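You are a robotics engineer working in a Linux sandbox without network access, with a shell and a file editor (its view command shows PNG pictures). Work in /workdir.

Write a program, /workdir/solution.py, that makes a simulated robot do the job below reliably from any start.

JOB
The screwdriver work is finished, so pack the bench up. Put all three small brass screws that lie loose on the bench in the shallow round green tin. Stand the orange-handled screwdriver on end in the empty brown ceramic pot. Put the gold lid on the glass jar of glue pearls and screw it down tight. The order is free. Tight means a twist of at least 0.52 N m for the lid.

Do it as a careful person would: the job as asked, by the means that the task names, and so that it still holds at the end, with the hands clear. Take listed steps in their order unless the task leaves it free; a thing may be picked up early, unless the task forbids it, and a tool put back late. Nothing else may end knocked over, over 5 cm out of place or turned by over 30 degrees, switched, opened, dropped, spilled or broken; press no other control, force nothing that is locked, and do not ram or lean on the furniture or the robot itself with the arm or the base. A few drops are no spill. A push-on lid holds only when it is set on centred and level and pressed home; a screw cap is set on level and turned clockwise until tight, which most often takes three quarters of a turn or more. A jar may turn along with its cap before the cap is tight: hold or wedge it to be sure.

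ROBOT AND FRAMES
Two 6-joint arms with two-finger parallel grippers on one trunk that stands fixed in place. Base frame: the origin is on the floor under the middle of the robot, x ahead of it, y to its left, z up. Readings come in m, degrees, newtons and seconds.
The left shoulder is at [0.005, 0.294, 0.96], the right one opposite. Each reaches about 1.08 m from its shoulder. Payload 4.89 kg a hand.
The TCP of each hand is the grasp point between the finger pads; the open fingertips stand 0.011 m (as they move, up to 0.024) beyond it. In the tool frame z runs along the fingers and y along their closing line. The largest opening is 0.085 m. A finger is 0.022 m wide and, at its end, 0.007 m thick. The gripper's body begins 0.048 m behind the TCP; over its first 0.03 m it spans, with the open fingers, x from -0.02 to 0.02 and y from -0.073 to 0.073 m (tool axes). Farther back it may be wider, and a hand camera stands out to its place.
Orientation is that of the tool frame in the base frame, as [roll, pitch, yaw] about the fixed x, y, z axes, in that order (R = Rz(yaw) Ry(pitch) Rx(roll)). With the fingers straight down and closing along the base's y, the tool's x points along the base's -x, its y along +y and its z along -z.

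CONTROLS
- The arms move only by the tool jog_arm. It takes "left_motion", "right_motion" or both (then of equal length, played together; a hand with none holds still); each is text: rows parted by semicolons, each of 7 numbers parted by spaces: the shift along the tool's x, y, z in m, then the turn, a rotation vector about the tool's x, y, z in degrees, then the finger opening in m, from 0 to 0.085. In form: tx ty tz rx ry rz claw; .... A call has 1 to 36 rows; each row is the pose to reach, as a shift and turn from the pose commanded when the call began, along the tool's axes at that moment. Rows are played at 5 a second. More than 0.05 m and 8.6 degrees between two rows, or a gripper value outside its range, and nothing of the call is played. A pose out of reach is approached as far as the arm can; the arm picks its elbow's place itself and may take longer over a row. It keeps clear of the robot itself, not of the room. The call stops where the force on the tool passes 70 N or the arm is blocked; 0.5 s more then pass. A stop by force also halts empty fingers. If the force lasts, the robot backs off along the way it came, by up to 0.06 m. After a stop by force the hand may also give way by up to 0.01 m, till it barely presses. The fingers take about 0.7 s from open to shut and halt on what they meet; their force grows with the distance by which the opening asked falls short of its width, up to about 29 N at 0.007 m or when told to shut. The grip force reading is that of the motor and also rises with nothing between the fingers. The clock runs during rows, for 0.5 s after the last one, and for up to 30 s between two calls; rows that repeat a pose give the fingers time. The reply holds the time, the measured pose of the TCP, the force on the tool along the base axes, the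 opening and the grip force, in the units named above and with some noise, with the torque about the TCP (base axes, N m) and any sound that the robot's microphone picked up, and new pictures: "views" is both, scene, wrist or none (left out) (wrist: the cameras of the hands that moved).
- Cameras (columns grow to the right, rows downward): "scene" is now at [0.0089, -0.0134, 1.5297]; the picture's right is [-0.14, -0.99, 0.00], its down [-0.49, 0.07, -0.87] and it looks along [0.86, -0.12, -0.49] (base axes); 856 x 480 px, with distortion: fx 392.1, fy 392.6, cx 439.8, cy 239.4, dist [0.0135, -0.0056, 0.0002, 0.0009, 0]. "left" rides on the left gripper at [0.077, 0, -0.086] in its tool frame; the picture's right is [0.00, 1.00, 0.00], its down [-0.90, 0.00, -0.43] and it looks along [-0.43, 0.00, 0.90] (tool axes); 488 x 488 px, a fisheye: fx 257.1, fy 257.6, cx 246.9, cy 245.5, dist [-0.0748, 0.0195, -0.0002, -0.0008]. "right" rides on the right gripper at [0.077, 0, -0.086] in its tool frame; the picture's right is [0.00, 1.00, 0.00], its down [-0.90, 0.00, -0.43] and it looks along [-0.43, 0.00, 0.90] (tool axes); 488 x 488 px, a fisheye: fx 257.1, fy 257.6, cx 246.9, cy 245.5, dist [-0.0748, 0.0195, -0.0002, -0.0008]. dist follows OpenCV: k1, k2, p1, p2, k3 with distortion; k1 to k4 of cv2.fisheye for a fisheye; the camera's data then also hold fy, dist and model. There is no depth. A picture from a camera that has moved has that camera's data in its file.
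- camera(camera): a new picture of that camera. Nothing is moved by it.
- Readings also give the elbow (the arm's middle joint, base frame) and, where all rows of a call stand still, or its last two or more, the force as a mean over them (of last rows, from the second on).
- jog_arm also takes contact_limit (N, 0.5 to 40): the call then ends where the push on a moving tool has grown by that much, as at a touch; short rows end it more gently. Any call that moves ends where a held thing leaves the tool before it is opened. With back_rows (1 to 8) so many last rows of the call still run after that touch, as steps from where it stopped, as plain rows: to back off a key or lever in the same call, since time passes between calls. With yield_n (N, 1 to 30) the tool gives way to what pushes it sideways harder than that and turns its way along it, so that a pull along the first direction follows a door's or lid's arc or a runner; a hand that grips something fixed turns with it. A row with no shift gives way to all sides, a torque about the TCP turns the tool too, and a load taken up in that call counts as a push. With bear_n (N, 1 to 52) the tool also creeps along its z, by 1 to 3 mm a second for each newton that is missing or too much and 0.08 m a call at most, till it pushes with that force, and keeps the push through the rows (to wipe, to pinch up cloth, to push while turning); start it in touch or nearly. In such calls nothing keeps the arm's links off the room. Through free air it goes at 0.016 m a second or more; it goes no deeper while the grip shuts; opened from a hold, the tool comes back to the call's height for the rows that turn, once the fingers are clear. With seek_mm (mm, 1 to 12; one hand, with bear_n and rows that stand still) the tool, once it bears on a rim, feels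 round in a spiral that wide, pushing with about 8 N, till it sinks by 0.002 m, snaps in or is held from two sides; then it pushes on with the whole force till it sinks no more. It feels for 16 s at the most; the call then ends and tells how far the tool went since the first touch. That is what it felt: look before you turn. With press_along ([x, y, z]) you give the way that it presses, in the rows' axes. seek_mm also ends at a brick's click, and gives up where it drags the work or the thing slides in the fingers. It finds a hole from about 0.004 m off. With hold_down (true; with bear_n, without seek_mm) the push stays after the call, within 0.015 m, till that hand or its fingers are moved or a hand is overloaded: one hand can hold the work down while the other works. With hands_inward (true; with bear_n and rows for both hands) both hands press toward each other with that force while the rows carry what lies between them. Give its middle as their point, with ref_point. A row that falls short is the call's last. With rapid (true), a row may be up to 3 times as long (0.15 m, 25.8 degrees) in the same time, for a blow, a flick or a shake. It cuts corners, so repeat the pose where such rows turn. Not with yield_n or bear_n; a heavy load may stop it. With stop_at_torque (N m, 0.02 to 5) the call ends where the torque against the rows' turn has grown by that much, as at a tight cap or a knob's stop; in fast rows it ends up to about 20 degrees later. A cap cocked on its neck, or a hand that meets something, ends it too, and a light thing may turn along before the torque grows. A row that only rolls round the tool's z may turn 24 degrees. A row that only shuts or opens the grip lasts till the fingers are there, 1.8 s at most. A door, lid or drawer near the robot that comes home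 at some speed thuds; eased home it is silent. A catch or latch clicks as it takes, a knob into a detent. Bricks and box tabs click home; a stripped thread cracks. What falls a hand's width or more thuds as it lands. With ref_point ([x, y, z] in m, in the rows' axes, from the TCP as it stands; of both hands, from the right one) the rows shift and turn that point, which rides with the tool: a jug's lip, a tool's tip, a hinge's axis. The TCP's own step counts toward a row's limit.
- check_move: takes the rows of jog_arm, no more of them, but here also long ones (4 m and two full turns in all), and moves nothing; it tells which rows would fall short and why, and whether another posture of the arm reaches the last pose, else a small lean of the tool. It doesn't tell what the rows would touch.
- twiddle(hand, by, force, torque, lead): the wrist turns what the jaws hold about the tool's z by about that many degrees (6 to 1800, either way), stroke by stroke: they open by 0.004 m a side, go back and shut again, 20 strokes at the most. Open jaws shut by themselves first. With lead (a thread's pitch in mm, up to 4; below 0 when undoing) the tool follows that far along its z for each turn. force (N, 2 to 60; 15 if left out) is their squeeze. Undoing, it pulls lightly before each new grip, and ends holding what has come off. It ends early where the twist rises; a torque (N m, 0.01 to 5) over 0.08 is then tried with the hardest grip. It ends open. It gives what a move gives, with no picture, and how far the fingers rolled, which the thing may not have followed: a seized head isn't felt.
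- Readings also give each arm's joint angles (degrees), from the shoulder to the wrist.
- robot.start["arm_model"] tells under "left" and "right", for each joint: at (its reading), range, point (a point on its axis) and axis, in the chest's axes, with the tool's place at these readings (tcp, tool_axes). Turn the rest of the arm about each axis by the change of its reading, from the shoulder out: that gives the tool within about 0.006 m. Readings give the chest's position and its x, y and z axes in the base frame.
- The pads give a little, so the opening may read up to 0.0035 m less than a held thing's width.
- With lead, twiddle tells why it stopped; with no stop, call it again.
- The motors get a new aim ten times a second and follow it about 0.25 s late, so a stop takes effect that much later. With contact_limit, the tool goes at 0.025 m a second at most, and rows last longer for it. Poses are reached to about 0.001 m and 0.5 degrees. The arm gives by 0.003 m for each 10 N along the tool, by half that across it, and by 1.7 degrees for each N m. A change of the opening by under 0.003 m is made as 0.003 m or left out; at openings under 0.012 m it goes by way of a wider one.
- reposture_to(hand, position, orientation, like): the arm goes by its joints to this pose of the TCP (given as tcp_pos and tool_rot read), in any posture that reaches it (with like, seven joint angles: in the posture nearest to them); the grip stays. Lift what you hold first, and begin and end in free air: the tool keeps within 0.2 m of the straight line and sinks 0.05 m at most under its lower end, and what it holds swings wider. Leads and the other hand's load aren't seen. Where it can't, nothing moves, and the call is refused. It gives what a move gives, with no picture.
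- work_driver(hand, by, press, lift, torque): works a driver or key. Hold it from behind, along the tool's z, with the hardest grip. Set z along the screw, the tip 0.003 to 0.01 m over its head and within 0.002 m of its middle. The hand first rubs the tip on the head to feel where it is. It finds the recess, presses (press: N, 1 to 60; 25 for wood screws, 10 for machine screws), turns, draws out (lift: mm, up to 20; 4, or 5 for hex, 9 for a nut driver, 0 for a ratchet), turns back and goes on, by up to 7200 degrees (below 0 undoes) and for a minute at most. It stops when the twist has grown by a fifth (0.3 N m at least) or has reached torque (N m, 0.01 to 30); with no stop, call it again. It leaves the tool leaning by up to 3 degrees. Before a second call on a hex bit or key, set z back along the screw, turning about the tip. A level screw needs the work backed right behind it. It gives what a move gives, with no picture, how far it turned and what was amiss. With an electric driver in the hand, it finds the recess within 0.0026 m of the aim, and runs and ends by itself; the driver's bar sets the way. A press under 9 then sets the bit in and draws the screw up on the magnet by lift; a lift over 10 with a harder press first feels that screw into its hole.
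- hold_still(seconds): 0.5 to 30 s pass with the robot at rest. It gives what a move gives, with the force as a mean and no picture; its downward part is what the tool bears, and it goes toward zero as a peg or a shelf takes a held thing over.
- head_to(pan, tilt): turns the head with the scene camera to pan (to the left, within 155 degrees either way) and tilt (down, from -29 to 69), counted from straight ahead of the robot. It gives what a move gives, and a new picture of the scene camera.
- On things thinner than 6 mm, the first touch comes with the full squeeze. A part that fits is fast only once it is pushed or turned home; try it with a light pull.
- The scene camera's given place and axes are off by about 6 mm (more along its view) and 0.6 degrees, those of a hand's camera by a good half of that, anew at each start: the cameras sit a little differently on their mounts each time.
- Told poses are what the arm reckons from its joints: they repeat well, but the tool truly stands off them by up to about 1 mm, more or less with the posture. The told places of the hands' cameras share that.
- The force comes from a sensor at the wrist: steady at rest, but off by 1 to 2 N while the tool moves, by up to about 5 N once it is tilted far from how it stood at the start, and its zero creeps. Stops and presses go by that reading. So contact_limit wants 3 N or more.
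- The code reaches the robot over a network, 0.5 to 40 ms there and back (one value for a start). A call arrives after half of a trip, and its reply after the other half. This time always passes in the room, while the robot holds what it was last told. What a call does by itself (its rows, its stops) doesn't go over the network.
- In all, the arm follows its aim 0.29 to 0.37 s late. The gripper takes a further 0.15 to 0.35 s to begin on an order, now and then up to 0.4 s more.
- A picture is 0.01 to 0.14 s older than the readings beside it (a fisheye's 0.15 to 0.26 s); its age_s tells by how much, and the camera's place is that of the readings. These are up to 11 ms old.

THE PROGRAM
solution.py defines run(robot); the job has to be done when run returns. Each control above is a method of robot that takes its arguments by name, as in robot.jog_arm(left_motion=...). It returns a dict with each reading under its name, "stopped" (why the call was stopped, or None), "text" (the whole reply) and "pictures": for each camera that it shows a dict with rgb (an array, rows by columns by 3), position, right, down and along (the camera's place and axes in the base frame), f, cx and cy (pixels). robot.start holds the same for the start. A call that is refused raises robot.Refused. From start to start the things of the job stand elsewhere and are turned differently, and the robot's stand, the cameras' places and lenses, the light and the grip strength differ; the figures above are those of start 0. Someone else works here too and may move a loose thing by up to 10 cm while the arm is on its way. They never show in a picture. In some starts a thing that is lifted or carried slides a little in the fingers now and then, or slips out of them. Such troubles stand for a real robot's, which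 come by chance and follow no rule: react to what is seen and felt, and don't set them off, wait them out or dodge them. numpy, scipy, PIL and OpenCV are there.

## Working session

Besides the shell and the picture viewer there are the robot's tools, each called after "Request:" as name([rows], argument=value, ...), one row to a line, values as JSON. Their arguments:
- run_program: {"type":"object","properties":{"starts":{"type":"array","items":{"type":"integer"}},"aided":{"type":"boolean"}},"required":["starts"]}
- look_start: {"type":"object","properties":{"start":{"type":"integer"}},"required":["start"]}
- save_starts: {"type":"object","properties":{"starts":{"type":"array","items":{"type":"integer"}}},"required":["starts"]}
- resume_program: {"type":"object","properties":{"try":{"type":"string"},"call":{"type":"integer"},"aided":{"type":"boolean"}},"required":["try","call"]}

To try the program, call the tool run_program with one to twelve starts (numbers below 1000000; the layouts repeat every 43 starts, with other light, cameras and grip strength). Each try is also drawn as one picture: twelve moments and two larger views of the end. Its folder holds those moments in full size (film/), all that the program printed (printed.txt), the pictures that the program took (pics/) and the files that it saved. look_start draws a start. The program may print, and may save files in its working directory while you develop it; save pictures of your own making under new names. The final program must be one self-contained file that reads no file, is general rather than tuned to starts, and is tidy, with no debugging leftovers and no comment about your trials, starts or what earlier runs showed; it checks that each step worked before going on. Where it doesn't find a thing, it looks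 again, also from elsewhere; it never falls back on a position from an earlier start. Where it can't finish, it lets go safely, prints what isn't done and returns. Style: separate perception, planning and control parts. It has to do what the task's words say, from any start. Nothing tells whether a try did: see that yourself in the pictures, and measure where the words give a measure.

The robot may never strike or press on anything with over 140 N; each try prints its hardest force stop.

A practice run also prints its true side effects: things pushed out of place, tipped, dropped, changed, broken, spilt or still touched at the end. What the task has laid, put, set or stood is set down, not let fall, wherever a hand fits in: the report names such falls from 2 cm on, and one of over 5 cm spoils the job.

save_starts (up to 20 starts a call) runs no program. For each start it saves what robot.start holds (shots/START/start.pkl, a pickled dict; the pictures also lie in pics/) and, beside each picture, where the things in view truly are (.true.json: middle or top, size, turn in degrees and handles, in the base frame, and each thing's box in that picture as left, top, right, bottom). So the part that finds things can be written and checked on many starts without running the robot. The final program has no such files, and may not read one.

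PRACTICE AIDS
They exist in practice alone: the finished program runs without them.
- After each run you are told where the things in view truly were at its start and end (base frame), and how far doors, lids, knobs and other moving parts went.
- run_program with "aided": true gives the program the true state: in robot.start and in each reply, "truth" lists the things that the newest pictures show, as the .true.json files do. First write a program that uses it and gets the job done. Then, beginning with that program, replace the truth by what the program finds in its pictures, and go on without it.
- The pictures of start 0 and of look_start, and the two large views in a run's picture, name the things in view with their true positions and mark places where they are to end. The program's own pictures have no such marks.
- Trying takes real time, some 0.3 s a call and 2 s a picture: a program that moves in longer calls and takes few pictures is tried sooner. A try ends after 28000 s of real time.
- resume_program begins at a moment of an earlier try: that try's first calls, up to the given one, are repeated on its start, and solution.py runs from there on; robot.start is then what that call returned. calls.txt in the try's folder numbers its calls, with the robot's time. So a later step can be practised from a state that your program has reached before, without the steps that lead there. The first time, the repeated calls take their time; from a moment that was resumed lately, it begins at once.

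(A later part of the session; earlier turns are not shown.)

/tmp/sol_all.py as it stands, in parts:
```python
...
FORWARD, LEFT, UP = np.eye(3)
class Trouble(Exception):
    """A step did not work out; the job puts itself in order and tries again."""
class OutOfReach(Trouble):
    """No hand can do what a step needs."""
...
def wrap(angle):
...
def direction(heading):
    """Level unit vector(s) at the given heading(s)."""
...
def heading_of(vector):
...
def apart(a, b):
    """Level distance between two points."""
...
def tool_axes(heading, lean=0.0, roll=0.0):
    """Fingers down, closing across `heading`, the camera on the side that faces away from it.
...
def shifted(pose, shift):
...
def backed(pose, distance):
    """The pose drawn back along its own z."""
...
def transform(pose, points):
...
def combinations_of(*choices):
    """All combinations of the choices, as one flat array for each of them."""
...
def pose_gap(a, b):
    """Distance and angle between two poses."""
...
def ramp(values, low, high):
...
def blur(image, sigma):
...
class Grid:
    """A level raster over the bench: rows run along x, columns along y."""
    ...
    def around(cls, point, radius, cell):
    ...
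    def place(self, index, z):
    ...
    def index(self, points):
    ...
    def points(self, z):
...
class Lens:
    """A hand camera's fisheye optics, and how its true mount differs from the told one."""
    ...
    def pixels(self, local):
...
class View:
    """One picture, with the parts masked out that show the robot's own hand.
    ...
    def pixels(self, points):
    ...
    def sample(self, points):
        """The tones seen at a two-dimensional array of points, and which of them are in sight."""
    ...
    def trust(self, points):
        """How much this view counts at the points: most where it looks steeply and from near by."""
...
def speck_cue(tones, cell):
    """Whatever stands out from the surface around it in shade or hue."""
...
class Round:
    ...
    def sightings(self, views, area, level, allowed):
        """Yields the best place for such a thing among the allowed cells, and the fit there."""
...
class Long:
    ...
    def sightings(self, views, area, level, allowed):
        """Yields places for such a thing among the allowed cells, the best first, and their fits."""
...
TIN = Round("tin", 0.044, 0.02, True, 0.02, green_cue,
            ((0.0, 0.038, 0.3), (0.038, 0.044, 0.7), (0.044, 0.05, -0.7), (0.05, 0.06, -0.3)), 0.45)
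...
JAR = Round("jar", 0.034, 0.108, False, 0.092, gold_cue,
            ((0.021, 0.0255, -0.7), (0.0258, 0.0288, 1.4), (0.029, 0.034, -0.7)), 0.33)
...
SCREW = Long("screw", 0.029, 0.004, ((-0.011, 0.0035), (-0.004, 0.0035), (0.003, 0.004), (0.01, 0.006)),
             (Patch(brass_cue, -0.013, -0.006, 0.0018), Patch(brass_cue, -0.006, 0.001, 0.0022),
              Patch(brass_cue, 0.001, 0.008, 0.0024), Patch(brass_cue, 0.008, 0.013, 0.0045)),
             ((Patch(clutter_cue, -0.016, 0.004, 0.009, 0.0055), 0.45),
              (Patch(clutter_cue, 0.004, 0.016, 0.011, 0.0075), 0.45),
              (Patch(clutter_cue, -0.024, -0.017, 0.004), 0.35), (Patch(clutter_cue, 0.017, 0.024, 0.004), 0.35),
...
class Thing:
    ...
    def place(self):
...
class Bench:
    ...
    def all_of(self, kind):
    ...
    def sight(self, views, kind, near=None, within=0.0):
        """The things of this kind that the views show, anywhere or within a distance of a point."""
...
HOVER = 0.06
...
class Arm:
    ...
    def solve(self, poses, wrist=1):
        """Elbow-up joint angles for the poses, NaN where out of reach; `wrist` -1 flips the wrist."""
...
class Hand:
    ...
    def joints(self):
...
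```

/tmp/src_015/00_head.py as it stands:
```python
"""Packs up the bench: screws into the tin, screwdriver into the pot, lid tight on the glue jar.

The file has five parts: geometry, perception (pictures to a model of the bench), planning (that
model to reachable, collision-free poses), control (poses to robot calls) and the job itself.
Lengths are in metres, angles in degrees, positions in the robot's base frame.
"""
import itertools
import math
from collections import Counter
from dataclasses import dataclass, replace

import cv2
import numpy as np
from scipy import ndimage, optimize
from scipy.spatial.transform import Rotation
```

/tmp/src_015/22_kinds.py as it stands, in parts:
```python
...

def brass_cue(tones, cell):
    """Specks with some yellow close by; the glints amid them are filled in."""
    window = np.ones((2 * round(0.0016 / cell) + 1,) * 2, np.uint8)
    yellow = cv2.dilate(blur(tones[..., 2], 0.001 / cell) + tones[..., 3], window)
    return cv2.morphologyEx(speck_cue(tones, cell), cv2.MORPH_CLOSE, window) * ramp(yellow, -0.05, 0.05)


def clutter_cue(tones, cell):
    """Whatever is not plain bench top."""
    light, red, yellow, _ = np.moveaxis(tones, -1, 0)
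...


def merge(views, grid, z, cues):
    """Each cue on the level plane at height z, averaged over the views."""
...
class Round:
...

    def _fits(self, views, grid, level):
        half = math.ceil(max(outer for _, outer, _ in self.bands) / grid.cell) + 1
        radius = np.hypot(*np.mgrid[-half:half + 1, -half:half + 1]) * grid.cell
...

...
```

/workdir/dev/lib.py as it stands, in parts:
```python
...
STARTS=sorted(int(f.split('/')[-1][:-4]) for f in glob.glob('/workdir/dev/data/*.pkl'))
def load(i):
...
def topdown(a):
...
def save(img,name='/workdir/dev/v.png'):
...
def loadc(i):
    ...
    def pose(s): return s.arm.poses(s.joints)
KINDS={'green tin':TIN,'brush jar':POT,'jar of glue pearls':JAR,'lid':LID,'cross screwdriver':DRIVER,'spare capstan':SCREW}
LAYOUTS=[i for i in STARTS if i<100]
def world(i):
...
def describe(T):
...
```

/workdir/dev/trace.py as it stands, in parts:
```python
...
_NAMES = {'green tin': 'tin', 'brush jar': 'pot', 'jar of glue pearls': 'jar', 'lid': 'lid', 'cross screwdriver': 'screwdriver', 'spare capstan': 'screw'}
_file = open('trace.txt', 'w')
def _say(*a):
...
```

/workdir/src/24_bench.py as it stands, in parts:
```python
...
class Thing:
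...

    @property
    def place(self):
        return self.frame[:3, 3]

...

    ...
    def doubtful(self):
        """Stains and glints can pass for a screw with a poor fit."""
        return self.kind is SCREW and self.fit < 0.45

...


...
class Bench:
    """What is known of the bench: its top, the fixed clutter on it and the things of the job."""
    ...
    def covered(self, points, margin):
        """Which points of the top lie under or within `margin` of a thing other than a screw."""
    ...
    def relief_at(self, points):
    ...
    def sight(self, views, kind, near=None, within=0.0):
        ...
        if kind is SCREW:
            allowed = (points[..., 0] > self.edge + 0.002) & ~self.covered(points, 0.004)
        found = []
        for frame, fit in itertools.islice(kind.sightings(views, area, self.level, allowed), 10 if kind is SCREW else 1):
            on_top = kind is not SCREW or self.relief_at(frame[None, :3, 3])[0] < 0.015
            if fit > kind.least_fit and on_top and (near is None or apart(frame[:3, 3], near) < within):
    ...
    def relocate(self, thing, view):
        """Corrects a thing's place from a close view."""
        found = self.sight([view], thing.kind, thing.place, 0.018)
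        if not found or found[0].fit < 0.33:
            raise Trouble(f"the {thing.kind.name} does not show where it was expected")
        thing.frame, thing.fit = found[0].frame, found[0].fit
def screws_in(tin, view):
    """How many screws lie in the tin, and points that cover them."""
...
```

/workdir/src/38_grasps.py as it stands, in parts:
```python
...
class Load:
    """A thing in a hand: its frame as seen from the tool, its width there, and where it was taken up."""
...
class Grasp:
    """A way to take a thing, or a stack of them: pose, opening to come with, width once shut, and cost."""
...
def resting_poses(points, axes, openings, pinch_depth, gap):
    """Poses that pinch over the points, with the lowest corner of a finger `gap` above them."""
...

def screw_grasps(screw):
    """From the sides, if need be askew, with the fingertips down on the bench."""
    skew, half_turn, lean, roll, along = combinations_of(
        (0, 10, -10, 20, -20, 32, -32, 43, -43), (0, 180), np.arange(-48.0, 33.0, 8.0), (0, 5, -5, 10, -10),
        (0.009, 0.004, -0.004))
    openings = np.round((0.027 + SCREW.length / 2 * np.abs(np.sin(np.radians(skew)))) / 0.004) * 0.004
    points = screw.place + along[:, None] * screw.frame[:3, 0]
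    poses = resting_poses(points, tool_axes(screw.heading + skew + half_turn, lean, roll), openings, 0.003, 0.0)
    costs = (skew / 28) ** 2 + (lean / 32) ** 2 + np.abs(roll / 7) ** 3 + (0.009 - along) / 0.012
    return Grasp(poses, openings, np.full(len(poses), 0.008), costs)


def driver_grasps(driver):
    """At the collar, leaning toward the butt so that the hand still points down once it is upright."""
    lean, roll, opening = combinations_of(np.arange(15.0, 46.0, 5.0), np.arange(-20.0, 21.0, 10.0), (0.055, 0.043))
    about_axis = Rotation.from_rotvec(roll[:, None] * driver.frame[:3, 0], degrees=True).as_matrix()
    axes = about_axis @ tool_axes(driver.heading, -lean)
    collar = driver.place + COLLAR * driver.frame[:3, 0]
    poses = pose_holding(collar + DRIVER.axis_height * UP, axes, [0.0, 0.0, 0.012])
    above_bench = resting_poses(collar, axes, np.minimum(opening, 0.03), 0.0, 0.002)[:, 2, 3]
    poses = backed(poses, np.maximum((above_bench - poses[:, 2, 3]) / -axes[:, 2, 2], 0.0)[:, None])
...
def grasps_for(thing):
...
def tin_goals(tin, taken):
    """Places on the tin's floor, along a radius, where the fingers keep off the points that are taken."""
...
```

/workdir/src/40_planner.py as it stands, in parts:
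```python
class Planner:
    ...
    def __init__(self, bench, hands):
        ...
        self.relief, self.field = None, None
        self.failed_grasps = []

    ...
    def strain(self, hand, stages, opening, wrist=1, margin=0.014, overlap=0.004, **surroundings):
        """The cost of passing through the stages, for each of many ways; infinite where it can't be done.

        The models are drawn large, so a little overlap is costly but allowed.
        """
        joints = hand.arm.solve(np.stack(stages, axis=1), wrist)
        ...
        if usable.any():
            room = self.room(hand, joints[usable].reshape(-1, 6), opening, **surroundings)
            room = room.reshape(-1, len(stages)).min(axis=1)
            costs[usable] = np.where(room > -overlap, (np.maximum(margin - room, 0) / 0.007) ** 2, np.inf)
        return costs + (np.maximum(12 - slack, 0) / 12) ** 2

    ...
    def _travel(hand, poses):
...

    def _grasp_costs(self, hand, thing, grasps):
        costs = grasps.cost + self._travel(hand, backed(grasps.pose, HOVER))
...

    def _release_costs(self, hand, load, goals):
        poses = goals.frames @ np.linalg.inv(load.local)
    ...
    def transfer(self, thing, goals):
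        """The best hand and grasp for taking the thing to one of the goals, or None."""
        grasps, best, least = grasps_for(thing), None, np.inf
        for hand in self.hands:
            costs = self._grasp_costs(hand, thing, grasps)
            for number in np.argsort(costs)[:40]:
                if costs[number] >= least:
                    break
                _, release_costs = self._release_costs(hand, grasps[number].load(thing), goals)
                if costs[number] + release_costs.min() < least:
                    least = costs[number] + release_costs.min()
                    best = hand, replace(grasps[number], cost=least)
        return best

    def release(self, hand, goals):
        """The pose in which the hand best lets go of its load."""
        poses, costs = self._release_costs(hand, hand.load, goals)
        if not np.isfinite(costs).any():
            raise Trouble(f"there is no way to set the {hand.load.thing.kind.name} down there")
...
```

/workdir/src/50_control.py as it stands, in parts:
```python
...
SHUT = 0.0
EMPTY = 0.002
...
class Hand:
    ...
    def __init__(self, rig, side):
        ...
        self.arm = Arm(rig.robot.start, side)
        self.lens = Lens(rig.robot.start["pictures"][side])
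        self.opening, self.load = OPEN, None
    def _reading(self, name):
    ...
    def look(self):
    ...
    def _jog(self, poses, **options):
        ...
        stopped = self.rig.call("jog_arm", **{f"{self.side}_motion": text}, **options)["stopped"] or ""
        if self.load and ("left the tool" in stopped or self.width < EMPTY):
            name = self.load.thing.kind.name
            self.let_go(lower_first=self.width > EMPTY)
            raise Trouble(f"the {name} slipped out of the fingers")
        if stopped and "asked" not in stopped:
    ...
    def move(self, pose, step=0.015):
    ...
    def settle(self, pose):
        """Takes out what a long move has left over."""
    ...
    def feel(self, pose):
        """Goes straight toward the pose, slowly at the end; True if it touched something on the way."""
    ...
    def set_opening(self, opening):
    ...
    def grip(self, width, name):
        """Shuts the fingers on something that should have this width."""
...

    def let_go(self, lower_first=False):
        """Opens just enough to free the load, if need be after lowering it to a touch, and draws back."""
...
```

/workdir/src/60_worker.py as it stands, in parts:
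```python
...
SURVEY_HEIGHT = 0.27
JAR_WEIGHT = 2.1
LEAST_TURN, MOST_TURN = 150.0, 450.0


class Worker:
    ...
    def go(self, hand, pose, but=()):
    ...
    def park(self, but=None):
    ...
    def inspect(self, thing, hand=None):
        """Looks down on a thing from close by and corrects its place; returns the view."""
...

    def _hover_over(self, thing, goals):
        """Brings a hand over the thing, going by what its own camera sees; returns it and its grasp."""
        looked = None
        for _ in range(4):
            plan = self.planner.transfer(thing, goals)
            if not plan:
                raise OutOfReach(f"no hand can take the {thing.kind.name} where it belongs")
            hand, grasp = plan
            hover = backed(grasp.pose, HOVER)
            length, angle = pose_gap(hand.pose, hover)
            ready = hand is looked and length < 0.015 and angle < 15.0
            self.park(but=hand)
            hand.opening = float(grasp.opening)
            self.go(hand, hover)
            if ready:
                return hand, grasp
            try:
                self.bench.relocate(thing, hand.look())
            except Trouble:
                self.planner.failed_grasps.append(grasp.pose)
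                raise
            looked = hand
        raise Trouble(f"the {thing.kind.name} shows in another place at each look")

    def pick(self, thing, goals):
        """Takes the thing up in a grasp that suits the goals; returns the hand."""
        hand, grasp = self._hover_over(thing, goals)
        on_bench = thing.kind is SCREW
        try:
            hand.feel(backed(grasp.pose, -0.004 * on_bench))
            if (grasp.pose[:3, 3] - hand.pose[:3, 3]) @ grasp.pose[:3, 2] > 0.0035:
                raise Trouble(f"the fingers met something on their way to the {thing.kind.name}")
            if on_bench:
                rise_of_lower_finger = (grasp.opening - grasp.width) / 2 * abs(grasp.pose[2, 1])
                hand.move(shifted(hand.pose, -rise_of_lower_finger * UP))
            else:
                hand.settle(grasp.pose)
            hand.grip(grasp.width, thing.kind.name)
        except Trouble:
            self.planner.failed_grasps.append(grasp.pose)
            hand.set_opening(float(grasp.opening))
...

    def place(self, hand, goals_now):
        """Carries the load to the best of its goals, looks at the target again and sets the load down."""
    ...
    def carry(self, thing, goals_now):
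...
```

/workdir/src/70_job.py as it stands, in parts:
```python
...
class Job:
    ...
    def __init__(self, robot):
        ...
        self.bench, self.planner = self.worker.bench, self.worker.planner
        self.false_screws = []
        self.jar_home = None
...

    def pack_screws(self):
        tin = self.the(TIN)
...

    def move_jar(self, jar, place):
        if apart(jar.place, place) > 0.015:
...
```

View /workdir/dev/v.png

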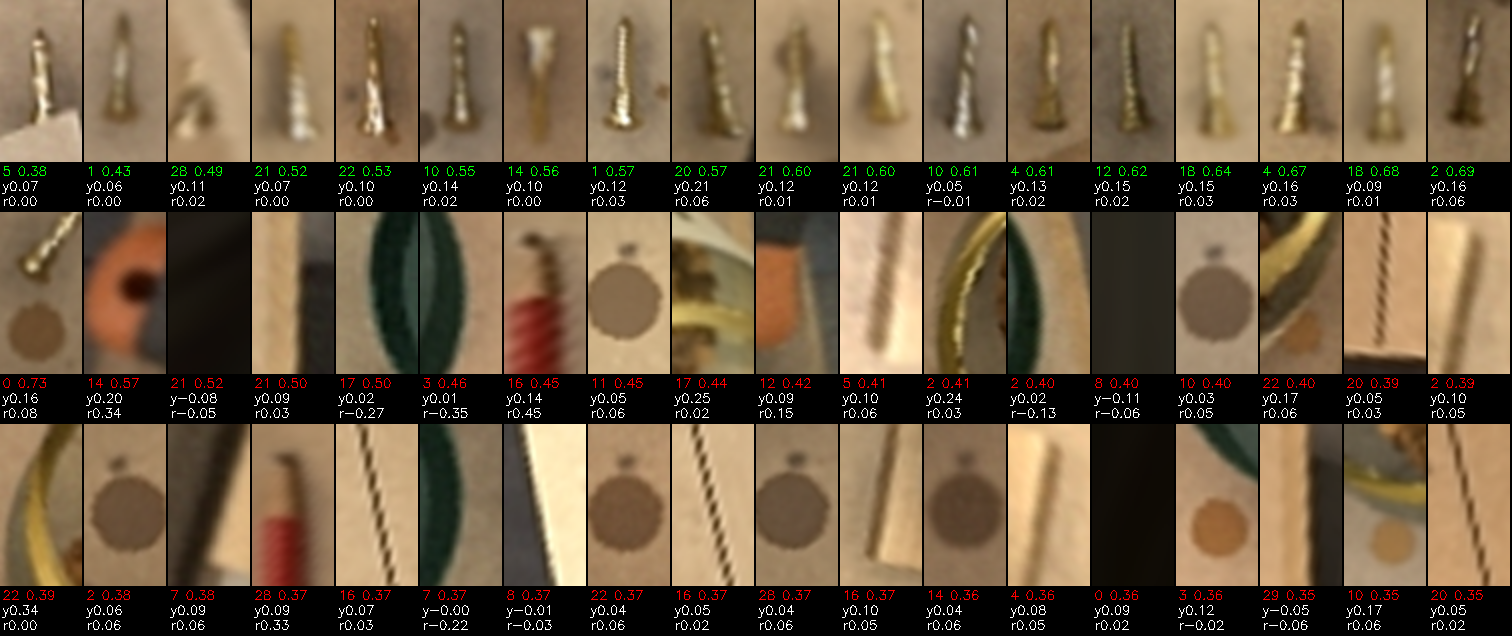

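```bash
cd /workdir && cat > /tmp/f3.py <<'E'
exec(open('/workdir/dev/lib.py').read())
R=pickle.load(open('/tmp/f1_0.pkl','rb'))+pickle.load(open('/tmp/f1_1.pkl','rb'))
def mk(k,sig,lo,hi,dil,green=True):
    def cue(tones,cell):
        window = np.ones((2 * round(0.0016 / cell) + 1,) * 2, np.uint8)
        _,red,yellow,glare=np.moveaxis(blur(tones,sig/cell),-1,0)
        g=yellow-k*np.abs(red)+glare
        if dil: g=cv2.dilate(g,window)
        return cv2.morphologyEx(speck_cue(tones, cell), cv2.MORPH_CLOSE, window) * ramp(g, lo, hi)
    return replace(SCREW,marked=tuple(replace(p,cue=cue) for p in SCREW.marked))
VAR={'old':SCREW,'a':mk(1.8,0.001,0.0,0.06,True),'b':mk(1.8,0.0015,-0.02,0.03,False),'c':mk(1.8,0.0015,0.0,0.04,True),'d':mk(1.4,0.0015,0.01,0.05,True),'e':mk(2.2,0.002,-0.01,0.02,True)}
out={k:([],[]) for k in VAR}
for i in sorted({r[0] for r in R})[int(sys.argv[1])::2]:
    sc,V,tr,off,z=loadc(i)
    C=[(np.array(t['centre']),t['yaw']) for t in tr['spare capstan']]+[(r[3],None) for r in R if r[0]==i and not r[1] and min(apart(t['centre'],r[3]) for t in tr['spare capstan'])>0.03]
    for c,yaw in C:
        area=Grid.around(c,0.045,0.001); Vs=[v for v in V if v.sample(area.points(z))[1].any()]
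        for k,kind in VAR.items():
            f=next(kind.sightings(Vs,area,z,np.ones(area.shape,bool)),None)
            if yaw is None: out[k][1].append((round(f[1],2) if f else 0,i))
            else: out[k][0].append((round(f[1],2) if f else 0,i,round(apart(f[0][:3,3],c)*1e3) if f else 99,round(abs(wrap(heading_of(f[0][:3,0])-yaw))) if f else 99))
pickle.dump(out,open(f'/tmp/f3_{sys.argv[1]}.pkl','wb'))
E
cat > /tmp/f4.py <<'E'
import pickle,numpy as np
A,B=[pickle.load(open(f'/tmp/f3_{k}.pkl','rb')) for k in (0,1)]
for k in A:
    T=sorted(A[k][0]+B[k][0]); F=sorted(A[k][1]+B[k][1])[::-1]
    print(k,'T',[t[:2] for t in T[:6]],'med',T[len(T)//2][0],'\n   F',F[:7],'med',F[len(F)//2][0],'\n   bad',[t for t in T if t[2]>4 or t[3]>12])
E
(OMP_NUM_THREADS=1 timeout 550 python3 /tmp/f3.py 0 & OMP_NUM_THREADS=1 timeout 550 python3 /tmp/f3.py 1; wait); python3 /tmp/f4.py
```

```text
old T [(0.38, 105), (0.4, 104), (0.42, 104), (0.43, 20), (0.43, 101), (0.44, 25)] med 0.76 
   F [(0.57, 22), (0.57, 7), (0.55, 102), (0.53, 121), (0.52, 12), (0.5, 129), (0.48, 102)] med 0.31 
   bad [(0.4, 104, 48, 35), (0.43, 101, 5, 2), (0.56, 14, 3, 179), (0.73, 100, 15, 35)]
a T [(0.14, 104), (0.31, 121), (0.34, 105), (0.35, 101), (0.4, 104), (0.42, 25)] med 0.74 
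   F [(0.51, 22), (0.48, 12), (0.44, 129), (0.42, 22), (0.41, 22), (0.37, 115), (0.35, 100)] med -0.0 
   bad [(0.14, 104, 2, 14), (0.35, 101, 5, 0), (0.48, 14, 2, 174), (0.5, 121, 2, 180)]
b T [(0.05, 104), (0.24, 22), (0.26, 121), (0.27, 105), (0.29, 101), (0.32, 14)] med 0.68 
   F [(0.43, 129), (0.41, 22), (0.4, 22), (0.38, 12), (0.35, 16), (0.33, 16), (0.31, 10)] med 0 
   bad [(0.05, 104, 2, 14), (0.27, 105, 5, 5), (0.29, 101, 5, 2), (0.32, 14, 4, 171), (0.45, 10, 1, 13), (0.65, 7, 2, 180)]
c T [(0.16, 104), (0.33, 121), (0.35, 105), (0.37, 101), (0.4, 104), (0.43, 20)] med 0.74 
   F [(0.52, 22), (0.48, 12), (0.46, 129), (0.42, 22), (0.41, 22), (0.37, 115), (0.37, 100)] med 0 
   bad [(0.16, 104, 2, 14), (0.37, 101, 5, 0), (0.48, 14, 2, 174), (0.51, 121, 1, 179)]
d T [(0.15, 104), (0.3, 121), (0.35, 101), (0.35, 105), (0.4, 104), (0.43, 20)] med 0.74 
   F [(0.49, 22), (0.48, 12), (0.46, 129), (0.42, 22), (0.41, 22), (0.37, 115), (0.36, 102)] med 0.08 
   bad [(0.15, 104, 2, 14), (0.3, 121, 1, 174), (0.35, 101, 5, 2), (0.47, 14, 2, 172), (0.49, 121, 1, 180)]
e T [(0.16, 104), (0.36, 105), (0.37, 121), (0.4, 101), (0.41, 17), (0.41, 104)] med 0.72 
   F [(0.53, 22), (0.49, 12), (0.46, 129), (0.42, 22), (0.41, 22), (0.37, 100), (0.36, 16)] med 0.01 
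   bad [(0.16, 104, 2, 14), (0.37, 121, 1, 174), (0.4, 101, 5, 2), (0.5, 14, 2, 174), (0.54, 121, 2, 179)]
```

```bash
cd /workdir && cat > /tmp/f5.py <<'E'
exec(open('/workdir/dev/lib.py').read())
rows=[]
for i in (104,121,101):
    sc,V,tr,off,z=loadc(i); ims=[]
    for t in tr['spare capstan']:
        c=np.array(t['centre']); g=Grid.around(c,0.03,0.00025); P=g.points(z+0.004); print(i,c)
        for v in sorted(V,key=lambda v:-v.trust(c)*v.sample(c[None,None])[1][0,0])[:2]:
            ims.append(topdown(cv2.remap(v.rgb,v.pixels(P).astype('f4'),None,cv2.INTER_CUBIC)))
    rows.append(np.hstack(ims))
save(np.vstack(rows))
R=pickle.load(open('/tmp/f1_0.pkl','rb'))+pickle.load(open('/tmp/f1_1.pkl','rb'))
print([(r[0],round(r[2],2),r[3].round(3)[:2].tolist()) for r in R if r[0] in (22,12,129) and not r[1]])
E
OMP_NUM_THREADS=1 python3 /tmp/f5.py
```

```text
104 [ 0.7   -0.094  0.94 ]
104 [ 0.897 -0.092  0.94 ]
104 [ 0.758 -0.368  0.94 ]
121 [ 0.657 -0.155  0.94 ]
121 [ 0.786 -0.196  0.94 ]
121 [ 0.901 -0.219  0.94 ]
101 [ 0.835 -0.272  0.94 ]
101 [ 0.8   -0.399  0.94 ]
101 [0.838 0.038 0.94 ]
[(12, 0.42, [0.586, 0.085]), (12, 0.33, [0.918, 0.091]), (12, 0.31, [0.864, -0.279]), (12, 0.29, [0.836, -0.263]), (22, 0.4, [0.82, 0.307]), (22, 0.39, [0.882, 0.364]), (22, 0.37, [0.846, 0.011]), (22, 0.31, [0.898, -0.109]), (129, 0.35, [0.58, 0.548]), (129, 0.27, [1.01, -0.606]), (129, 0.26, [1.082, -0.187]), (129, 0.26, [0.864, -0.598])]
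```

View /workdir/dev/v.png

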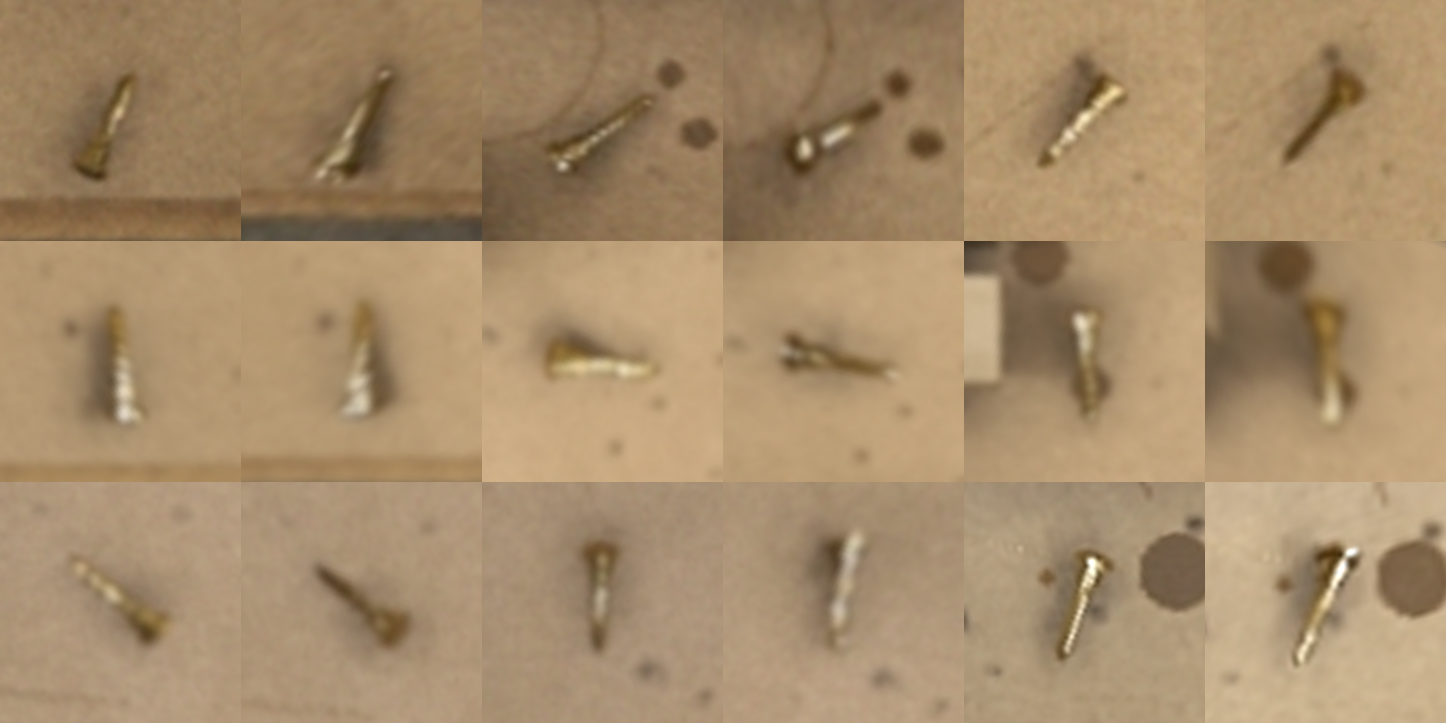

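```bash
cd /workdir && cp -r src /tmp/src_022 && python3 - <<'E'
import re
p='src/22_kinds.py'; s=open(p).read()
old=s[s.index('def brass_cue'):s.index('def clutter_cue')]
new='''def brass_cue(tones, cell):
    """Specks with a yellow close by that is purer than that of wood or stains; glints are filled in."""
    window = np.ones((2 * round(0.0016 / cell) + 1,) * 2, np.uint8)
    _, red, yellow, glare = np.moveaxis(blur(tones, 0.0015 / cell), -1, 0)
    golden = ramp(cv2.dilate(yellow - 1.8 * np.abs(red) + glare, window), -0.015, 0.035)
    return cv2.morphologyEx(speck_cue(tones, cell), cv2.MORPH_CLOSE, window) * golden


'''
open(p,'w').write(s.replace(old,new))
E
cat > /tmp/f6.py <<'E'
exec(open('/workdir/dev/lib.py').read())
for i in [i for i in STARTS if i+100 not in STARTS][int(sys.argv[1])::2]:
    sc,V,tr,off,z=loadc(i); B,H,P=world(i%100); B.things=[t for t in B.things if t.kind is not SCREW]; out=[]
    for f in B.sight(V,SCREW):
        t=min(tr['spare capstan'],key=lambda t:apart(t['centre'],f.place)); e=apart(t['centre'],f.place)
        out.append('%.2f'%f.fit+('' if e<0.003 else '[%.0f]'%(e*1e3) if e<0.01 else 'X(%.2f,%.2f)'%tuple(f.place[:2]))+('F' if e<0.01 and abs(wrap(f.heading-t['yaw']))>20 else ''))
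    print(i,' '.join(out),flush=True)
E
(OMP_NUM_THREADS=1 timeout 550 python3 /tmp/f6.py 0 & OMP_NUM_THREADS=1 timeout 550 python3 /tmp/f6.py 1; wait)
```

```text
7 0.83 0.81 0.74 0.24X(0.82,0.09) 0.24X(0.85,0.20) 0.22X(0.96,-0.65) 0.21X(0.84,0.23) 0.21X(0.88,0.03)
3 0.91 0.89 0.85 0.28X(0.82,0.28) 0.27X(0.95,0.28) 0.24X(0.85,0.26) 0.23X(0.86,0.31) 0.22X(0.97,-0.60)
8 0.84 0.73 0.72 0.40X(0.64,-0.69) 0.37X(0.63,-0.63) 0.33X(0.63,-0.54) 0.32X(0.63,-0.57) 0.31X(0.63,-0.60) 0.26X(1.14,-0.55) 0.22X(0.63,-0.66)
10 0.69 0.59 0.54[3] 0.34X(0.71,0.32) 0.30X(0.72,0.33) 0.25X(0.71,0.29) 0.24X(0.79,0.29) 0.24X(0.80,0.31) 0.22X(0.73,0.27)
12 0.77 0.69 0.62 0.24X(0.73,0.28) 0.21X(0.90,0.32) 0.20X(0.76,0.31)
11 0.94 0.92 0.87 0.33X(1.13,-0.53) 0.29X(1.14,-0.55) 0.21X(0.81,0.32)
14 0.76[3] 0.65 0.50F 0.21X(0.86,0.27)
16 0.89 0.87 0.59 0.36X(0.99,-0.68) 0.35X(0.82,-0.68) 0.34X(0.90,-0.68) 0.32X(0.79,-0.68) 0.31X(0.93,-0.68) 0.20X(0.85,-0.68)
17 0.94 0.93[3] 0.67 0.43X(0.69,0.35) 0.28X(0.97,-0.60) 0.26X(1.03,0.06) 0.23X(0.70,0.43) 0.23X(0.99,0.10) 0.21X(0.85,0.31)
18 0.87 0.64 0.61 0.26X(0.85,0.20) 0.23X(0.86,0.26) 0.22X(0.84,0.23) 0.22X(0.86,-0.03)
20 0.91 0.71 0.57 0.27X(0.74,0.33) 0.26X(0.82,-0.68) 0.24X(0.77,-0.68) 0.24X(0.70,-0.68) 0.21X(0.63,-0.68) 0.20X(0.76,0.15)
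22 0.89 0.81 0.50 0.46X(0.90,0.34) 0.36X(0.88,0.36) 0.35X(0.82,0.31) 0.28X(0.87,0.33) 0.23X(0.98,0.06) 0.21X(0.63,0.17)
25 0.82 0.77 0.75[5] 0.22X(0.85,0.29)
27 0.93 0.89 0.76 0.26X(0.87,0.13) 0.24X(0.86,0.30) 0.20X(0.96,-0.60)
101 0.72 0.57 0.40[5]
100 0.83 0.72 0.70 0.36X(1.08,-0.65) 0.36X(1.10,-0.67)
104 0.64 0.60[4] 0.23X(0.96,-0.64) 0.22X(0.88,0.07) 0.22X(0.80,0.10) 0.21X(0.83,0.12)
102 0.85 0.80[4] 0.55 0.39X(0.90,0.08) 0.35X(0.87,0.06) 0.35X(0.96,-0.64) 0.23X(0.83,0.13)
115 0.81 0.72 0.68 0.30X(0.58,0.55)
105 0.86 0.77 0.36[4] 0.29X(0.91,-0.65) 0.21X(0.81,0.26) 0.21X(0.76,0.04)
123 0.79 0.77 0.69
121 0.58 0.53F 0.47X(0.63,0.55) 0.40 0.25X(0.91,-0.60) 0.22X(0.84,0.14) 0.22X(0.63,0.51) 0.21X(0.81,0.31) 0.21X(0.79,0.27)
129 0.80 0.76 0.69 0.35X(0.58,0.55) 0.21X(0.58,0.49) 0.20X(0.59,0.26)
128 0.93 0.77 0.47[4]
```

```bash
cd /workdir && python3 - <<'E'
p='src/20_view.py'; s=open(p).read()
s=s.replace('''    @property
    def pose(self):
        mount''','''    def without(self, outlines):
        """The view with bodies masked out as well, each given by points on its outline."""
        view = copy.copy(self)
        view.clear = self.clear.copy()
        for outline in outlines:
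            cv2.fillConvexPoly(view.clear, cv2.convexHull(self.pixels(outline).round().astype(np.int32)), 0)
        return view

    @property
    def pose(self):
        mount''')
open(p,'w').write(s)
p='src/00_head.py'; s=open(p).read(); s=s.replace('import itertools','import copy\nimport itertools'); open(p,'w').write(s)
p='src/22_kinds.py'; s=open(p).read()
s=s.replace('''    def _fits(self, views, grid, level):
        half''','''    def outline(self):
        ring = direction(np.arange(0.0, 360.0, 20.0)) * self.radius
        return np.vstack([ring, ring + self.height * UP])

    def _fits(self, views, grid, level):
        half''')
open(p,'w').write(s)
p='src/24_bench.py'; s=open(p).read()
s=s.replace('''~self.covered(points, 0.004)
''','''~self.covered(points, 0.004)
            outlines = [thing.place + thing.kind.outline() for thing in self.things if isinstance(thing.kind, Round)]
            views = [view.without(outlines) for view in views]
''')
open(p,'w').write(s)
E
cat > /tmp/f7.py <<'E'
exec(open('/workdir/dev/lib.py').read())
sc,V,tr,off,z=loadc(104); B,H,P=world(4); B.things=[t for t in B.things if t.kind is not SCREW]; print(B.edge,off)
for t in tr['spare capstan']:
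    c=np.array(t['centre']); print(c,B.relief_at(c[None]),[(f.place.round(3),round(f.fit,2)) for f in B.sight(V,replace(SCREW,least_fit=-1),c,0.02)][:1],[(f.place.round(3),round(f.fit,2)) for f in B.sight(V,SCREW,c,0.02)][:1])
c=np.array([0.7,-0.094,z]); g=Grid.around(c,0.04,0.001); m=merge(V,g,z+0.004,[brass_cue,clutter_cue,speck_cue])
save(cv2.resize(np.hstack([topdown(x) for x in m.values()])*255,None,fx=5,fy=5,interpolation=0))
E
OMP_NUM_THREADS=1 python3 /tmp/f7.py; (OMP_NUM_THREADS=1 timeout 550 python3 /tmp/f6.py 0 & OMP_NUM_THREADS=1 timeout 550 python3 /tmp/f6.py 1; wait) | cut -c1-90
```

```text
0.68 [ 0.05 -0.05]
[ 0.7   -0.094  0.94 ] [0.] [(array([ 0.7  , -0.091,  0.935]), 0.41)] [(array([ 0.697, -0.09 ,  0.935]), 0.59)]
[ 0.897 -0.092  0.94 ] [0.] [(array([ 0.895, -0.092,  0.935]), 0.17)] [(array([ 0.892, -0.089,  0.935]), 0.55)]
[ 0.758 -0.368  0.94 ] [0.] [(array([ 0.759, -0.366,  0.935]), 0.65)] [(array([ 0.759, -0.366,  0.935]), 0.65)]
7 0.90 0.81 0.74 0.23X(0.85,0.20) 0.22X(0.96,-0.65)
3 0.91 0.89 0.85 0.30X(0.82,0.28) 0.23X(0.86,0.31) 0.22X(0.97,-0.60)
10 0.75 0.69 0.59
8 0.89 0.84 0.73 0.40X(0.64,-0.69) 0.37X(0.63,-0.63) 0.33X(0.63,-0.54) 0.32X(0.63,-0.57) 0
12 0.77 0.70 0.69 0.21X(0.90,0.32) 0.21X(0.73,0.28) 0.20X(0.76,0.31)
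11 0.94 0.92 0.88 0.33X(1.13,-0.53) 0.29X(1.14,-0.55) 0.21X(0.81,0.30)
14 0.78[3] 0.65 0.62F 0.21X(0.86,0.27)
16 0.89 0.87 0.63 0.36X(0.99,-0.68) 0.35X(0.82,-0.68) 0.34X(0.90,-0.68) 0.32X(0.79,-0.68) 
17 0.94 0.93[3] 0.83 0.28X(0.97,-0.60) 0.26X(1.03,0.06) 0.23X(0.99,0.10) 0.21X(0.85,0.31)
18 0.87 0.64 0.61 0.23X(0.86,0.26) 0.21X(0.85,0.21)
20 0.91 0.71 0.57 0.26X(0.82,-0.68) 0.24X(0.77,-0.68) 0.24X(0.70,-0.68) 0.21X(0.63,-0.68)
22 0.89 0.81 0.81 0.23X(0.98,0.06) 0.21X(0.63,0.17)
25 0.82 0.77 0.75[5]
27 0.93 0.89 0.79 0.24X(0.86,0.30) 0.20X(0.96,-0.60)
101 0.72 0.58 0.40[5]
100 0.84 0.83 0.70 0.36X(1.08,-0.65) 0.36X(1.10,-0.67)
104 0.64 0.60[4] 0.55[5] 0.23X(0.96,-0.64)
102 0.88 0.80[4] 0.58 0.35X(0.96,-0.64)
115 0.81 0.72 0.68 0.30X(0.58,0.55)
105 0.86 0.77 0.36[4] 0.29X(0.91,-0.65) 0.21X(0.81,0.26)
123 0.79 0.77 0.69
121 0.58 0.57F 0.47X(0.63,0.55) 0.40 0.25X(0.91,-0.60) 0.22X(0.63,0.51) 0.21X(0.81,0.31)
129 0.80 0.76 0.69 0.35X(0.58,0.55) 0.21X(0.58,0.49) 0.20X(0.58,0.19)
128 0.93 0.77 0.47[4]
```

```bash
cd /workdir && python3 - <<'E'
def sub(p,a,b):
    s=open(p).read(); assert s.count(a)==1,(p,a,s.count(a)); open(p,'w').write(s.replace(a,b))
def between(p,a,b,new):
    s=open(p).read(); i=s.index(a); j=s.index(b,i); open(p,'w').write(s[:i]+new+s[j:])
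sub('src/20_view.py','''        for outline in outlines:
            cv2.fillConvexPoly(view.clear, cv2.convexHull(self.pixels(outline).round().astype(np.int32)), 0)
''','''        for outline in outlines:
            if np.all((outline - self.pose[:3, 3]) @ self.pose[:3, 2] > 0):
                cv2.fillConvexPoly(view.clear, cv2.convexHull(self.pixels(outline).round().astype(np.int32)), 0)
''')
between('src/38_grasps.py','def screw_grasps','def driver_grasps','''def screw_grasps(screw):
    """With the fingertips down on the bench: best upright and from the sides, just under the head.

    Fingers that close askew swing the screw round; they do that best at its middle.
    """
    skew, along, half_turn, lean, roll, slack = combinations_of(
        (0, 10, -10, 20, -20, 32, -32, 43, -43, 52, -52, 62, -62, 75, -75, 90), (0.014, 0.009, 0.0, -0.005, -0.011),
        (0, 180), np.arange(-48.0, 33.0, 8.0), (0, 5, -5, 10, -10), (0.007, 0.0035))
    places, radii = np.transpose(SCREW.spine)
    aside = np.abs((places - along[:, None]) * np.sin(np.radians(skew))[:, None]) + radii
    openings = np.ceil((aside.max(axis=1) + slack) / 0.002) * 0.004
    points = screw.place + along[:, None] * screw.frame[:3, 0]
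    poses = resting_poses(points, tool_axes(screw.heading + skew + half_turn, lean, roll), openings, 0.003, 0.0)
    off_best = np.abs(along - 0.009 * (np.abs(skew) < 45)) / 0.02
    costs = (np.interp(np.abs(skew), (0, 20, 43, 62, 90), (0.0, 0.4, 1.4, 2.0, 4.5)) + (lean / 32) ** 2
             + np.abs(roll / 7) ** 3 + off_best * np.where(np.hypot(lean, roll) > 0, 3.0, 1.0) + 0.7 * (slack < 0.005))
    return Grasp(poses, openings, np.full(len(poses), 0.008), costs)[(np.abs(skew) < 45) | (along == 0)]


''')
p='src/40_planner.py'
sub(p,'self.failed_grasps = []','self.shunned = []')
sub(p,'''        The models are drawn large, so a little overlap is costly but allowed.
''','''        The models are drawn large, so a little overlap (in all, or in each stage) is costly but allowed.
''')
sub(p,'''            room = self.room(hand, joints[usable].reshape(-1, 6), opening, **surroundings)
            room = room.reshape(-1, len(stages)).min(axis=1)
            costs[usable] = np.where(room > -overlap, (np.maximum(margin - room, 0) / 0.007) ** 2, np.inf)
''','''            room = self.room(hand, joints[usable].reshape(-1, 6), opening, **surroundings).reshape(-1, len(stages))
            costs[usable] = np.where(np.all(room + overlap > 0, axis=1),
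                                     (np.maximum(margin - room.min(axis=1), 0) / 0.007) ** 2, np.inf)
''')
between(p,'    def _grasp_costs','    def _release_costs','''    def shun(self, grasp, penalty):
        """Makes grasps like this one dearer from now on."""
        self.shunned.append((grasp.pose, penalty))

    def _grasp_costs(self, hand, thing, grasps):
        costs = grasps.cost + self._travel(hand, backed(grasps.pose, HOVER))
        by_feel = dict(margin=0.01, overlap=np.array([0.012, 0.012, 0.0])) if thing.kind is SCREW else {}
        for opening in np.unique(grasps.opening):
            poses = grasps.pose[grasps.opening == opening]
            stages = [poses, backed(poses, HOVER / 2), backed(poses, HOVER)]
            costs[grasps.opening == opening] += self.strain(hand, stages, opening, but=(thing,), **by_feel)
        for pose, penalty in self.shunned:
            costs += penalty * (np.linalg.norm((grasps.pose - pose) * [1, 1, 1, 10], axis=(1, 2)) < 0.35)
        return costs

''')
between(p,'        grasps, best, least = grasps_for','    def release','''        grasps, best, least = grasps_for(thing), None, np.inf
        batches = np.array_split(np.argsort(grasps.cost), math.ceil(len(grasps.cost) / 500))
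        for batch, hand in itertools.product((grasps[numbers] for numbers in batches), self.hands):
            if batch.cost[0] >= least:
                break
            costs, workable = self._grasp_costs(hand, thing, batch), 0
            for number in np.argsort(costs):
                if costs[number] >= least or workable >= 15:
                    break
                cost = costs[number] + self._release_costs(hand, batch[number].load(thing), goals)[1].min()
                workable += cost < np.inf
                if cost < least:
                    best, least = (hand, replace(batch[number], cost=cost)), cost
        return best

''')
E
cat > /tmp/p3.py <<'E'
exec(open('/workdir/dev/lib.py').read())
for i in (list(map(int,sys.argv[2:])) or LAYOUTS[int(sys.argv[1])::2]):
    B,H,P=world(i); out=[]
    for s in B.all_of(SCREW):
        t=time.time(); r=P.transfer(s,tin_goals(B.all_of(TIN)[0],np.zeros((0,3))))
        if r:
            h,g=r; room=P.room(h,h.arm.solve(g.pose[None]),g.opening,but=(s,))[0]
            loc=np.linalg.inv(s.frame)@g.pose; tip=transform(loc,[[0,0,0.021]])[0]
            out.append('%s %s sk%d al%d o%d room%d c%.1f %.0fs'%(h.side[0],describe(g.pose),wrap(2*heading_of(-loc[:3,0]))/2,tip[0]*1e3,g.opening*1e3,room*1e3,g.cost,time.time()-t) if g.cost>1.2 else 'ok %.0fs'%(time.time()-t))
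        else: out.append('NONE')
    print(i,' | '.join(out),flush=True)
E
(OMP_NUM_THREADS=1 timeout 550 python3 /tmp/p3.py 0 & OMP_NUM_THREADS=1 timeout 550 python3 /tmp/p3.py 1; wait)
```

```text
1 ok 1s | ok 0s | ok 1s
0 ok 1s | ok 1s | ok 1s
3 ok 2s | ok 0s | ok 1s
2 ok 1s | ok 0s | ok 0s
4 ok 2s | ok 0s | ok 0s
5 ok 1s | ok 0s | r h84 l8 r-5 sk10 al-7 o36 room8 c4.0 2s
7 ok 1s | ok 1s | ok 1s
8 ok 2s | r h24 l24 r0 sk20 al17 o36 room12 c1.2 1s | ok 0s
10 ok 1s | ok 1s | ok 1s
11 ok 1s | ok 1s | ok 0s
12 r h149 l-24 r0 sk31 al16 o44 room6 c2.1 2s | r h12 l0 r0 sk-19 al9 o36 room3 c1.6 1s | ok 1s
14 ok 2s | ok 1s | ok 0s
16 ok 1s | ok 1s | ok 1s
15 ok 1s | ok 2s | ok 1s
18 ok 1s | ok 0s | ok 1s
17 r h154 l-40 r0 sk-20 al1 o36 room9 c2.3 2s | ok 0s | ok 0s
20 ok 1s | ok 1s | ok 1s
21 ok 2s | ok 1s | r h54 l8 r0 sk51 al2 o44 room6 c2.5 1s
23 ok 1s | ok 1s | ok 1s
22 ok 3s | r h33 l32 r0 sk20 al16 o36 room8 c1.7 1s | ok 1s
27 r h137 l-24 r-5 sk20 al17 o36 room11 c1.6 1s | ok 1s | ok 0s
25 ok 1s | ok 0s | ok 1s
29 ok 1s | ok 1s | ok 1s
28 ok 1s | r h176 l-40 r-5 sk-75 al2 o48 room-4 c10.8 2s | ok 1s
```

```bash
cd /workdir && cat > dev/ed.py <<'E'
def sub(p,a,b):
    p='/workdir/src/'+p; s=open(p).read(); assert s.count(a)==1,(p,a,s.count(a)); open(p,'w').write(s.replace(a,b))
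def between(p,a,b,new):
    p='/workdir/src/'+p; s=open(p).read(); i=s.index(a); j=s.index(b,i); open(p,'w').write(s[:i]+new+s[j:])
E
python3 - <<'E'
exec(open('/workdir/dev/ed.py').read())
sub('38_grasps.py','np.where(np.hypot(lean, roll) > 0, 3.0, 1.0)','np.where(lean, 3.0, 1.0)')
p='50_control.py'
sub(p,'''        if self.load and ("left the tool" in stopped or self.width < EMPTY):
            name = self.load.thing.kind.name
            self.let_go(lower_first=self.width > EMPTY)
''','''        if self.load and ("left the tool" in stopped or not self.holding):
            name = self.load.thing.kind.name
            self.let_go(lower_first=self.holding)
''')
sub(p,'''    @property
    def twist(self):''','''    @property
    def holding(self):
        """Whether something keeps the fingers from closing as far as they were told."""
        return self.width > self.opening + EMPTY

    @property
    def twist(self):''')
sub(p,'''    def let_go(self''','''    def pinch(self):
        """Shuts the fingers by steps, so that a screw swings round between them or is held gently by its ends."""
        for opening in (*np.arange(min(self.opening - 0.006, 0.031), 0.012, -0.006), SHUT):
            self.set_opening(opening)
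            if self.holding and (opening == SHUT or self._reading("grip_force") > 8.0):
                return
        raise Trouble("the fingers shut without the screw")

    def let_go(self''')
p='60_worker.py'
sub(p,'JAR_WEIGHT = 2.1\n','JAR_WEIGHT = 2.1\nPINCH_TRIES = 4\n')
between(p,'    def _hover_over','    def place(','''    def _hover_over(self, thing, goals):
        """Brings a hand over the thing, going by what its own camera sees; returns it and its grasp."""
        looked, hidden = None, False
        for _ in range(5):
            plan = self.planner.transfer(thing, goals)
            if not plan:
                raise OutOfReach(f"no hand can take the {thing.kind.name} where it belongs")
            hand, grasp = plan
            hover = backed(grasp.pose, HOVER)
            length, angle = pose_gap(hand.pose, hover)
            ready = hand is looked and (hidden or length < 0.015 and angle < 15.0)
            self.park(but=hand)
            hand.opening = float(grasp.opening)
            self.go(hand, hover)
            if ready:
                return hand, grasp
            try:
                self.bench.relocate(thing, hand.look())
            except Trouble:
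                self.inspect(thing, hand)
                hidden = True
            looked = hand
        raise Trouble(f"the {thing.kind.name} shows in another place at each look")

    def _close_on(self, hand, thing, grasp):
        on_bench = thing.kind is SCREW
        hand.feel(backed(grasp.pose, -0.004 * on_bench))
        if (grasp.pose[:3, 3] - hand.pose[:3, 3]) @ grasp.pose[:3, 2] > 0.0035:
            self.planner.shun(grasp, 3.0)
            raise Trouble(f"the fingers met something on their way to the {thing.kind.name}")
        if on_bench:
            rise_of_lower_finger = (grasp.opening - grasp.width) / 2 * abs(grasp.pose[2, 1])
            hand.move(shifted(hand.pose, -rise_of_lower_finger * UP))
            hand.pinch()
        else:
            hand.settle(grasp.pose)
            hand.grip(grasp.width, thing.kind.name)

    def pick(self, thing, goals):
        """Takes the thing up in a grasp that suits the goals; returns the hand."""
        for tries_left in reversed(range(PINCH_TRIES if thing.kind is SCREW else 1)):
            hand, grasp = self._hover_over(thing, goals)
            try:
                self._close_on(hand, thing, grasp)
                break
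            except Trouble:
                self.planner.shun(grasp, 1.0)
                hand.set_opening(float(grasp.opening))
                hand.move(backed(hand.pose, HOVER))
                if not tries_left:
                    raise
        gripped = shifted(hand.pose, grasp.pose[:3, 1] * ((grasp.pose - hand.pose)[:3, 3] @ grasp.pose[:3, 1]))
        hand.load = Load(thing, np.linalg.inv(gripped) @ thing.frame, hand.width, hand.pose)
        self.lifted[thing.kind.name] += 1
        hand.move(backed(hand.pose, 0.015 if thing.kind.name == JAR.name else 0.028), 0.008)
        return hand

''')
p='24_bench.py'
sub(p,'''        found = self.sight([view], thing.kind, thing.place, 0.018)
        if not found or found[0].fit < 0.33:
''','''        found = self.sight([view], thing.kind, thing.place, 0.03 if thing.kind is SCREW else 0.018)
        if not found or found[0].doubtful:
''')
sub(p,'self.fit < 0.45','self.fit < 0.5')
p='70_job.py'
between(p,'    def pack_screws','    def move_jar','''    def next_screw(self):
        """The best sighting of a screw, those tried before coming last; a doubtful one is looked at first."""
        for screw in sorted(self.bench.all_of(SCREW), key=lambda thing: -thing.fit + 0.1 * sum(
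                apart(thing.place, place) < 0.01 for place in self.tried_places)):
            try:
                if screw.doubtful:
                    self.worker.inspect(screw)
            except Trouble:
                self.bench.things.remove(screw)
                continue
            self.tried_places.append(screw.place)
            return screw
        raise Trouble("no further screw was found")

    def pack_screws(self):
        tin = self.the(TIN)
        while True:
            count, taken = screws_in(tin, self.worker.inspect(tin))
            if min(count, self.worker.lifted[SCREW.name]) >= SCREW_COUNT:
                return
            screw = self.next_screw()
            self.worker.carry(screw, lambda: tin_goals(tin, taken))
            self.bench.things.remove(screw)

''')
sub(p,'self.false_screws = []','self.tried_places = []')
E
cat > /tmp/c1.py <<'E'
exec(open('/workdir/dev/lib.py').read())
import re
for run in sorted(glob.glob('/workdir/runs/02[2-9]_*/log.pkl')+glob.glob('/workdir/runs/015_*/log.pkl')+glob.glob('/workdir/runs/014_*/log.pkl')):
    d=pickle.load(open(run,'rb')); B=Bench(); B.level,B.edge=d['level'],d['edge']; out=[]
    lines=open(run.replace('log.pkl','trace.txt')).read().split('\n'); pic=None
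    for l in lines:
        m=re.search(r'camera \w+ pic (\d+)',l)
        if m: pic=int(m.group(1))
        m=re.match(r'  -> screw \(([-\d.]+) ([-\d.]+) h[-\d]+\) fit ([\d.]+)',l)
        if m:
            n,side,r,R=d['log'][pic]; p=r['pictures'][side]; L=Lens(p); L.mount=d['mounts'][side]; v=View(p,L,R[side+'_width']); c=np.array([float(m.group(1)),float(m.group(2)),B.level])
            f=B.sight([v],SCREW,c,0.03); T=[t for t in r.get('truth',[]) if 'capstan' in t['name']]
            e=min([apart(t['centre'],f[0].place) for t in T]+[1]) if f else 1
            out.append('%s>%.2f%s'%(m.group(3),f[0].fit if f else 0,'' if e<0.0035 else '[%.0f]'%(e*1e3)))
    print(run.split('/')[-2],' '.join(out))
E
OMP_NUM_THREADS=1 python3 /tmp/c1.py
```

```text
014_start1 0.95>0.96 0.62>0.46 0.91>0.90 0.79>0.78
015_start0 0.96>0.96 0.97>0.97 0.88>0.89 0.89>0.87
015_start12 0.94>0.94 0.95>0.94 0.74>0.76 0.89>0.85
015_start2 0.93>0.92 0.85>0.86 0.97>0.96[4] 0.90>0.91
015_start3 0.91>0.92 0.92>0.92 0.97>0.97
015_start4 0.92>0.91 0.92>0.91[4] 0.78>0.77[4]
015_start5 0.94>0.95 0.97>0.98 0.60>0.73[4] 0.73>0.74
022_start12 0.94>0.94 0.94>0.94 0.75>0.74
022_start28 0.95>0.95[4] 0.96>0.96 0.94>0.94 0.46>0.00[1000] 0.52>0.00[1000] 0.90>0.91
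022_start3 0.88>0.89 0.97>0.97 0.96>0.97
022_start5 0.95>0.95 0.97>0.95 0.90>0.98 0.73>0.71
022_start6 0.96>0.96 0.94>0.94 0.92>0.91
022_start9 0.97>0.96 0.94>0.95 0.84>0.86
```

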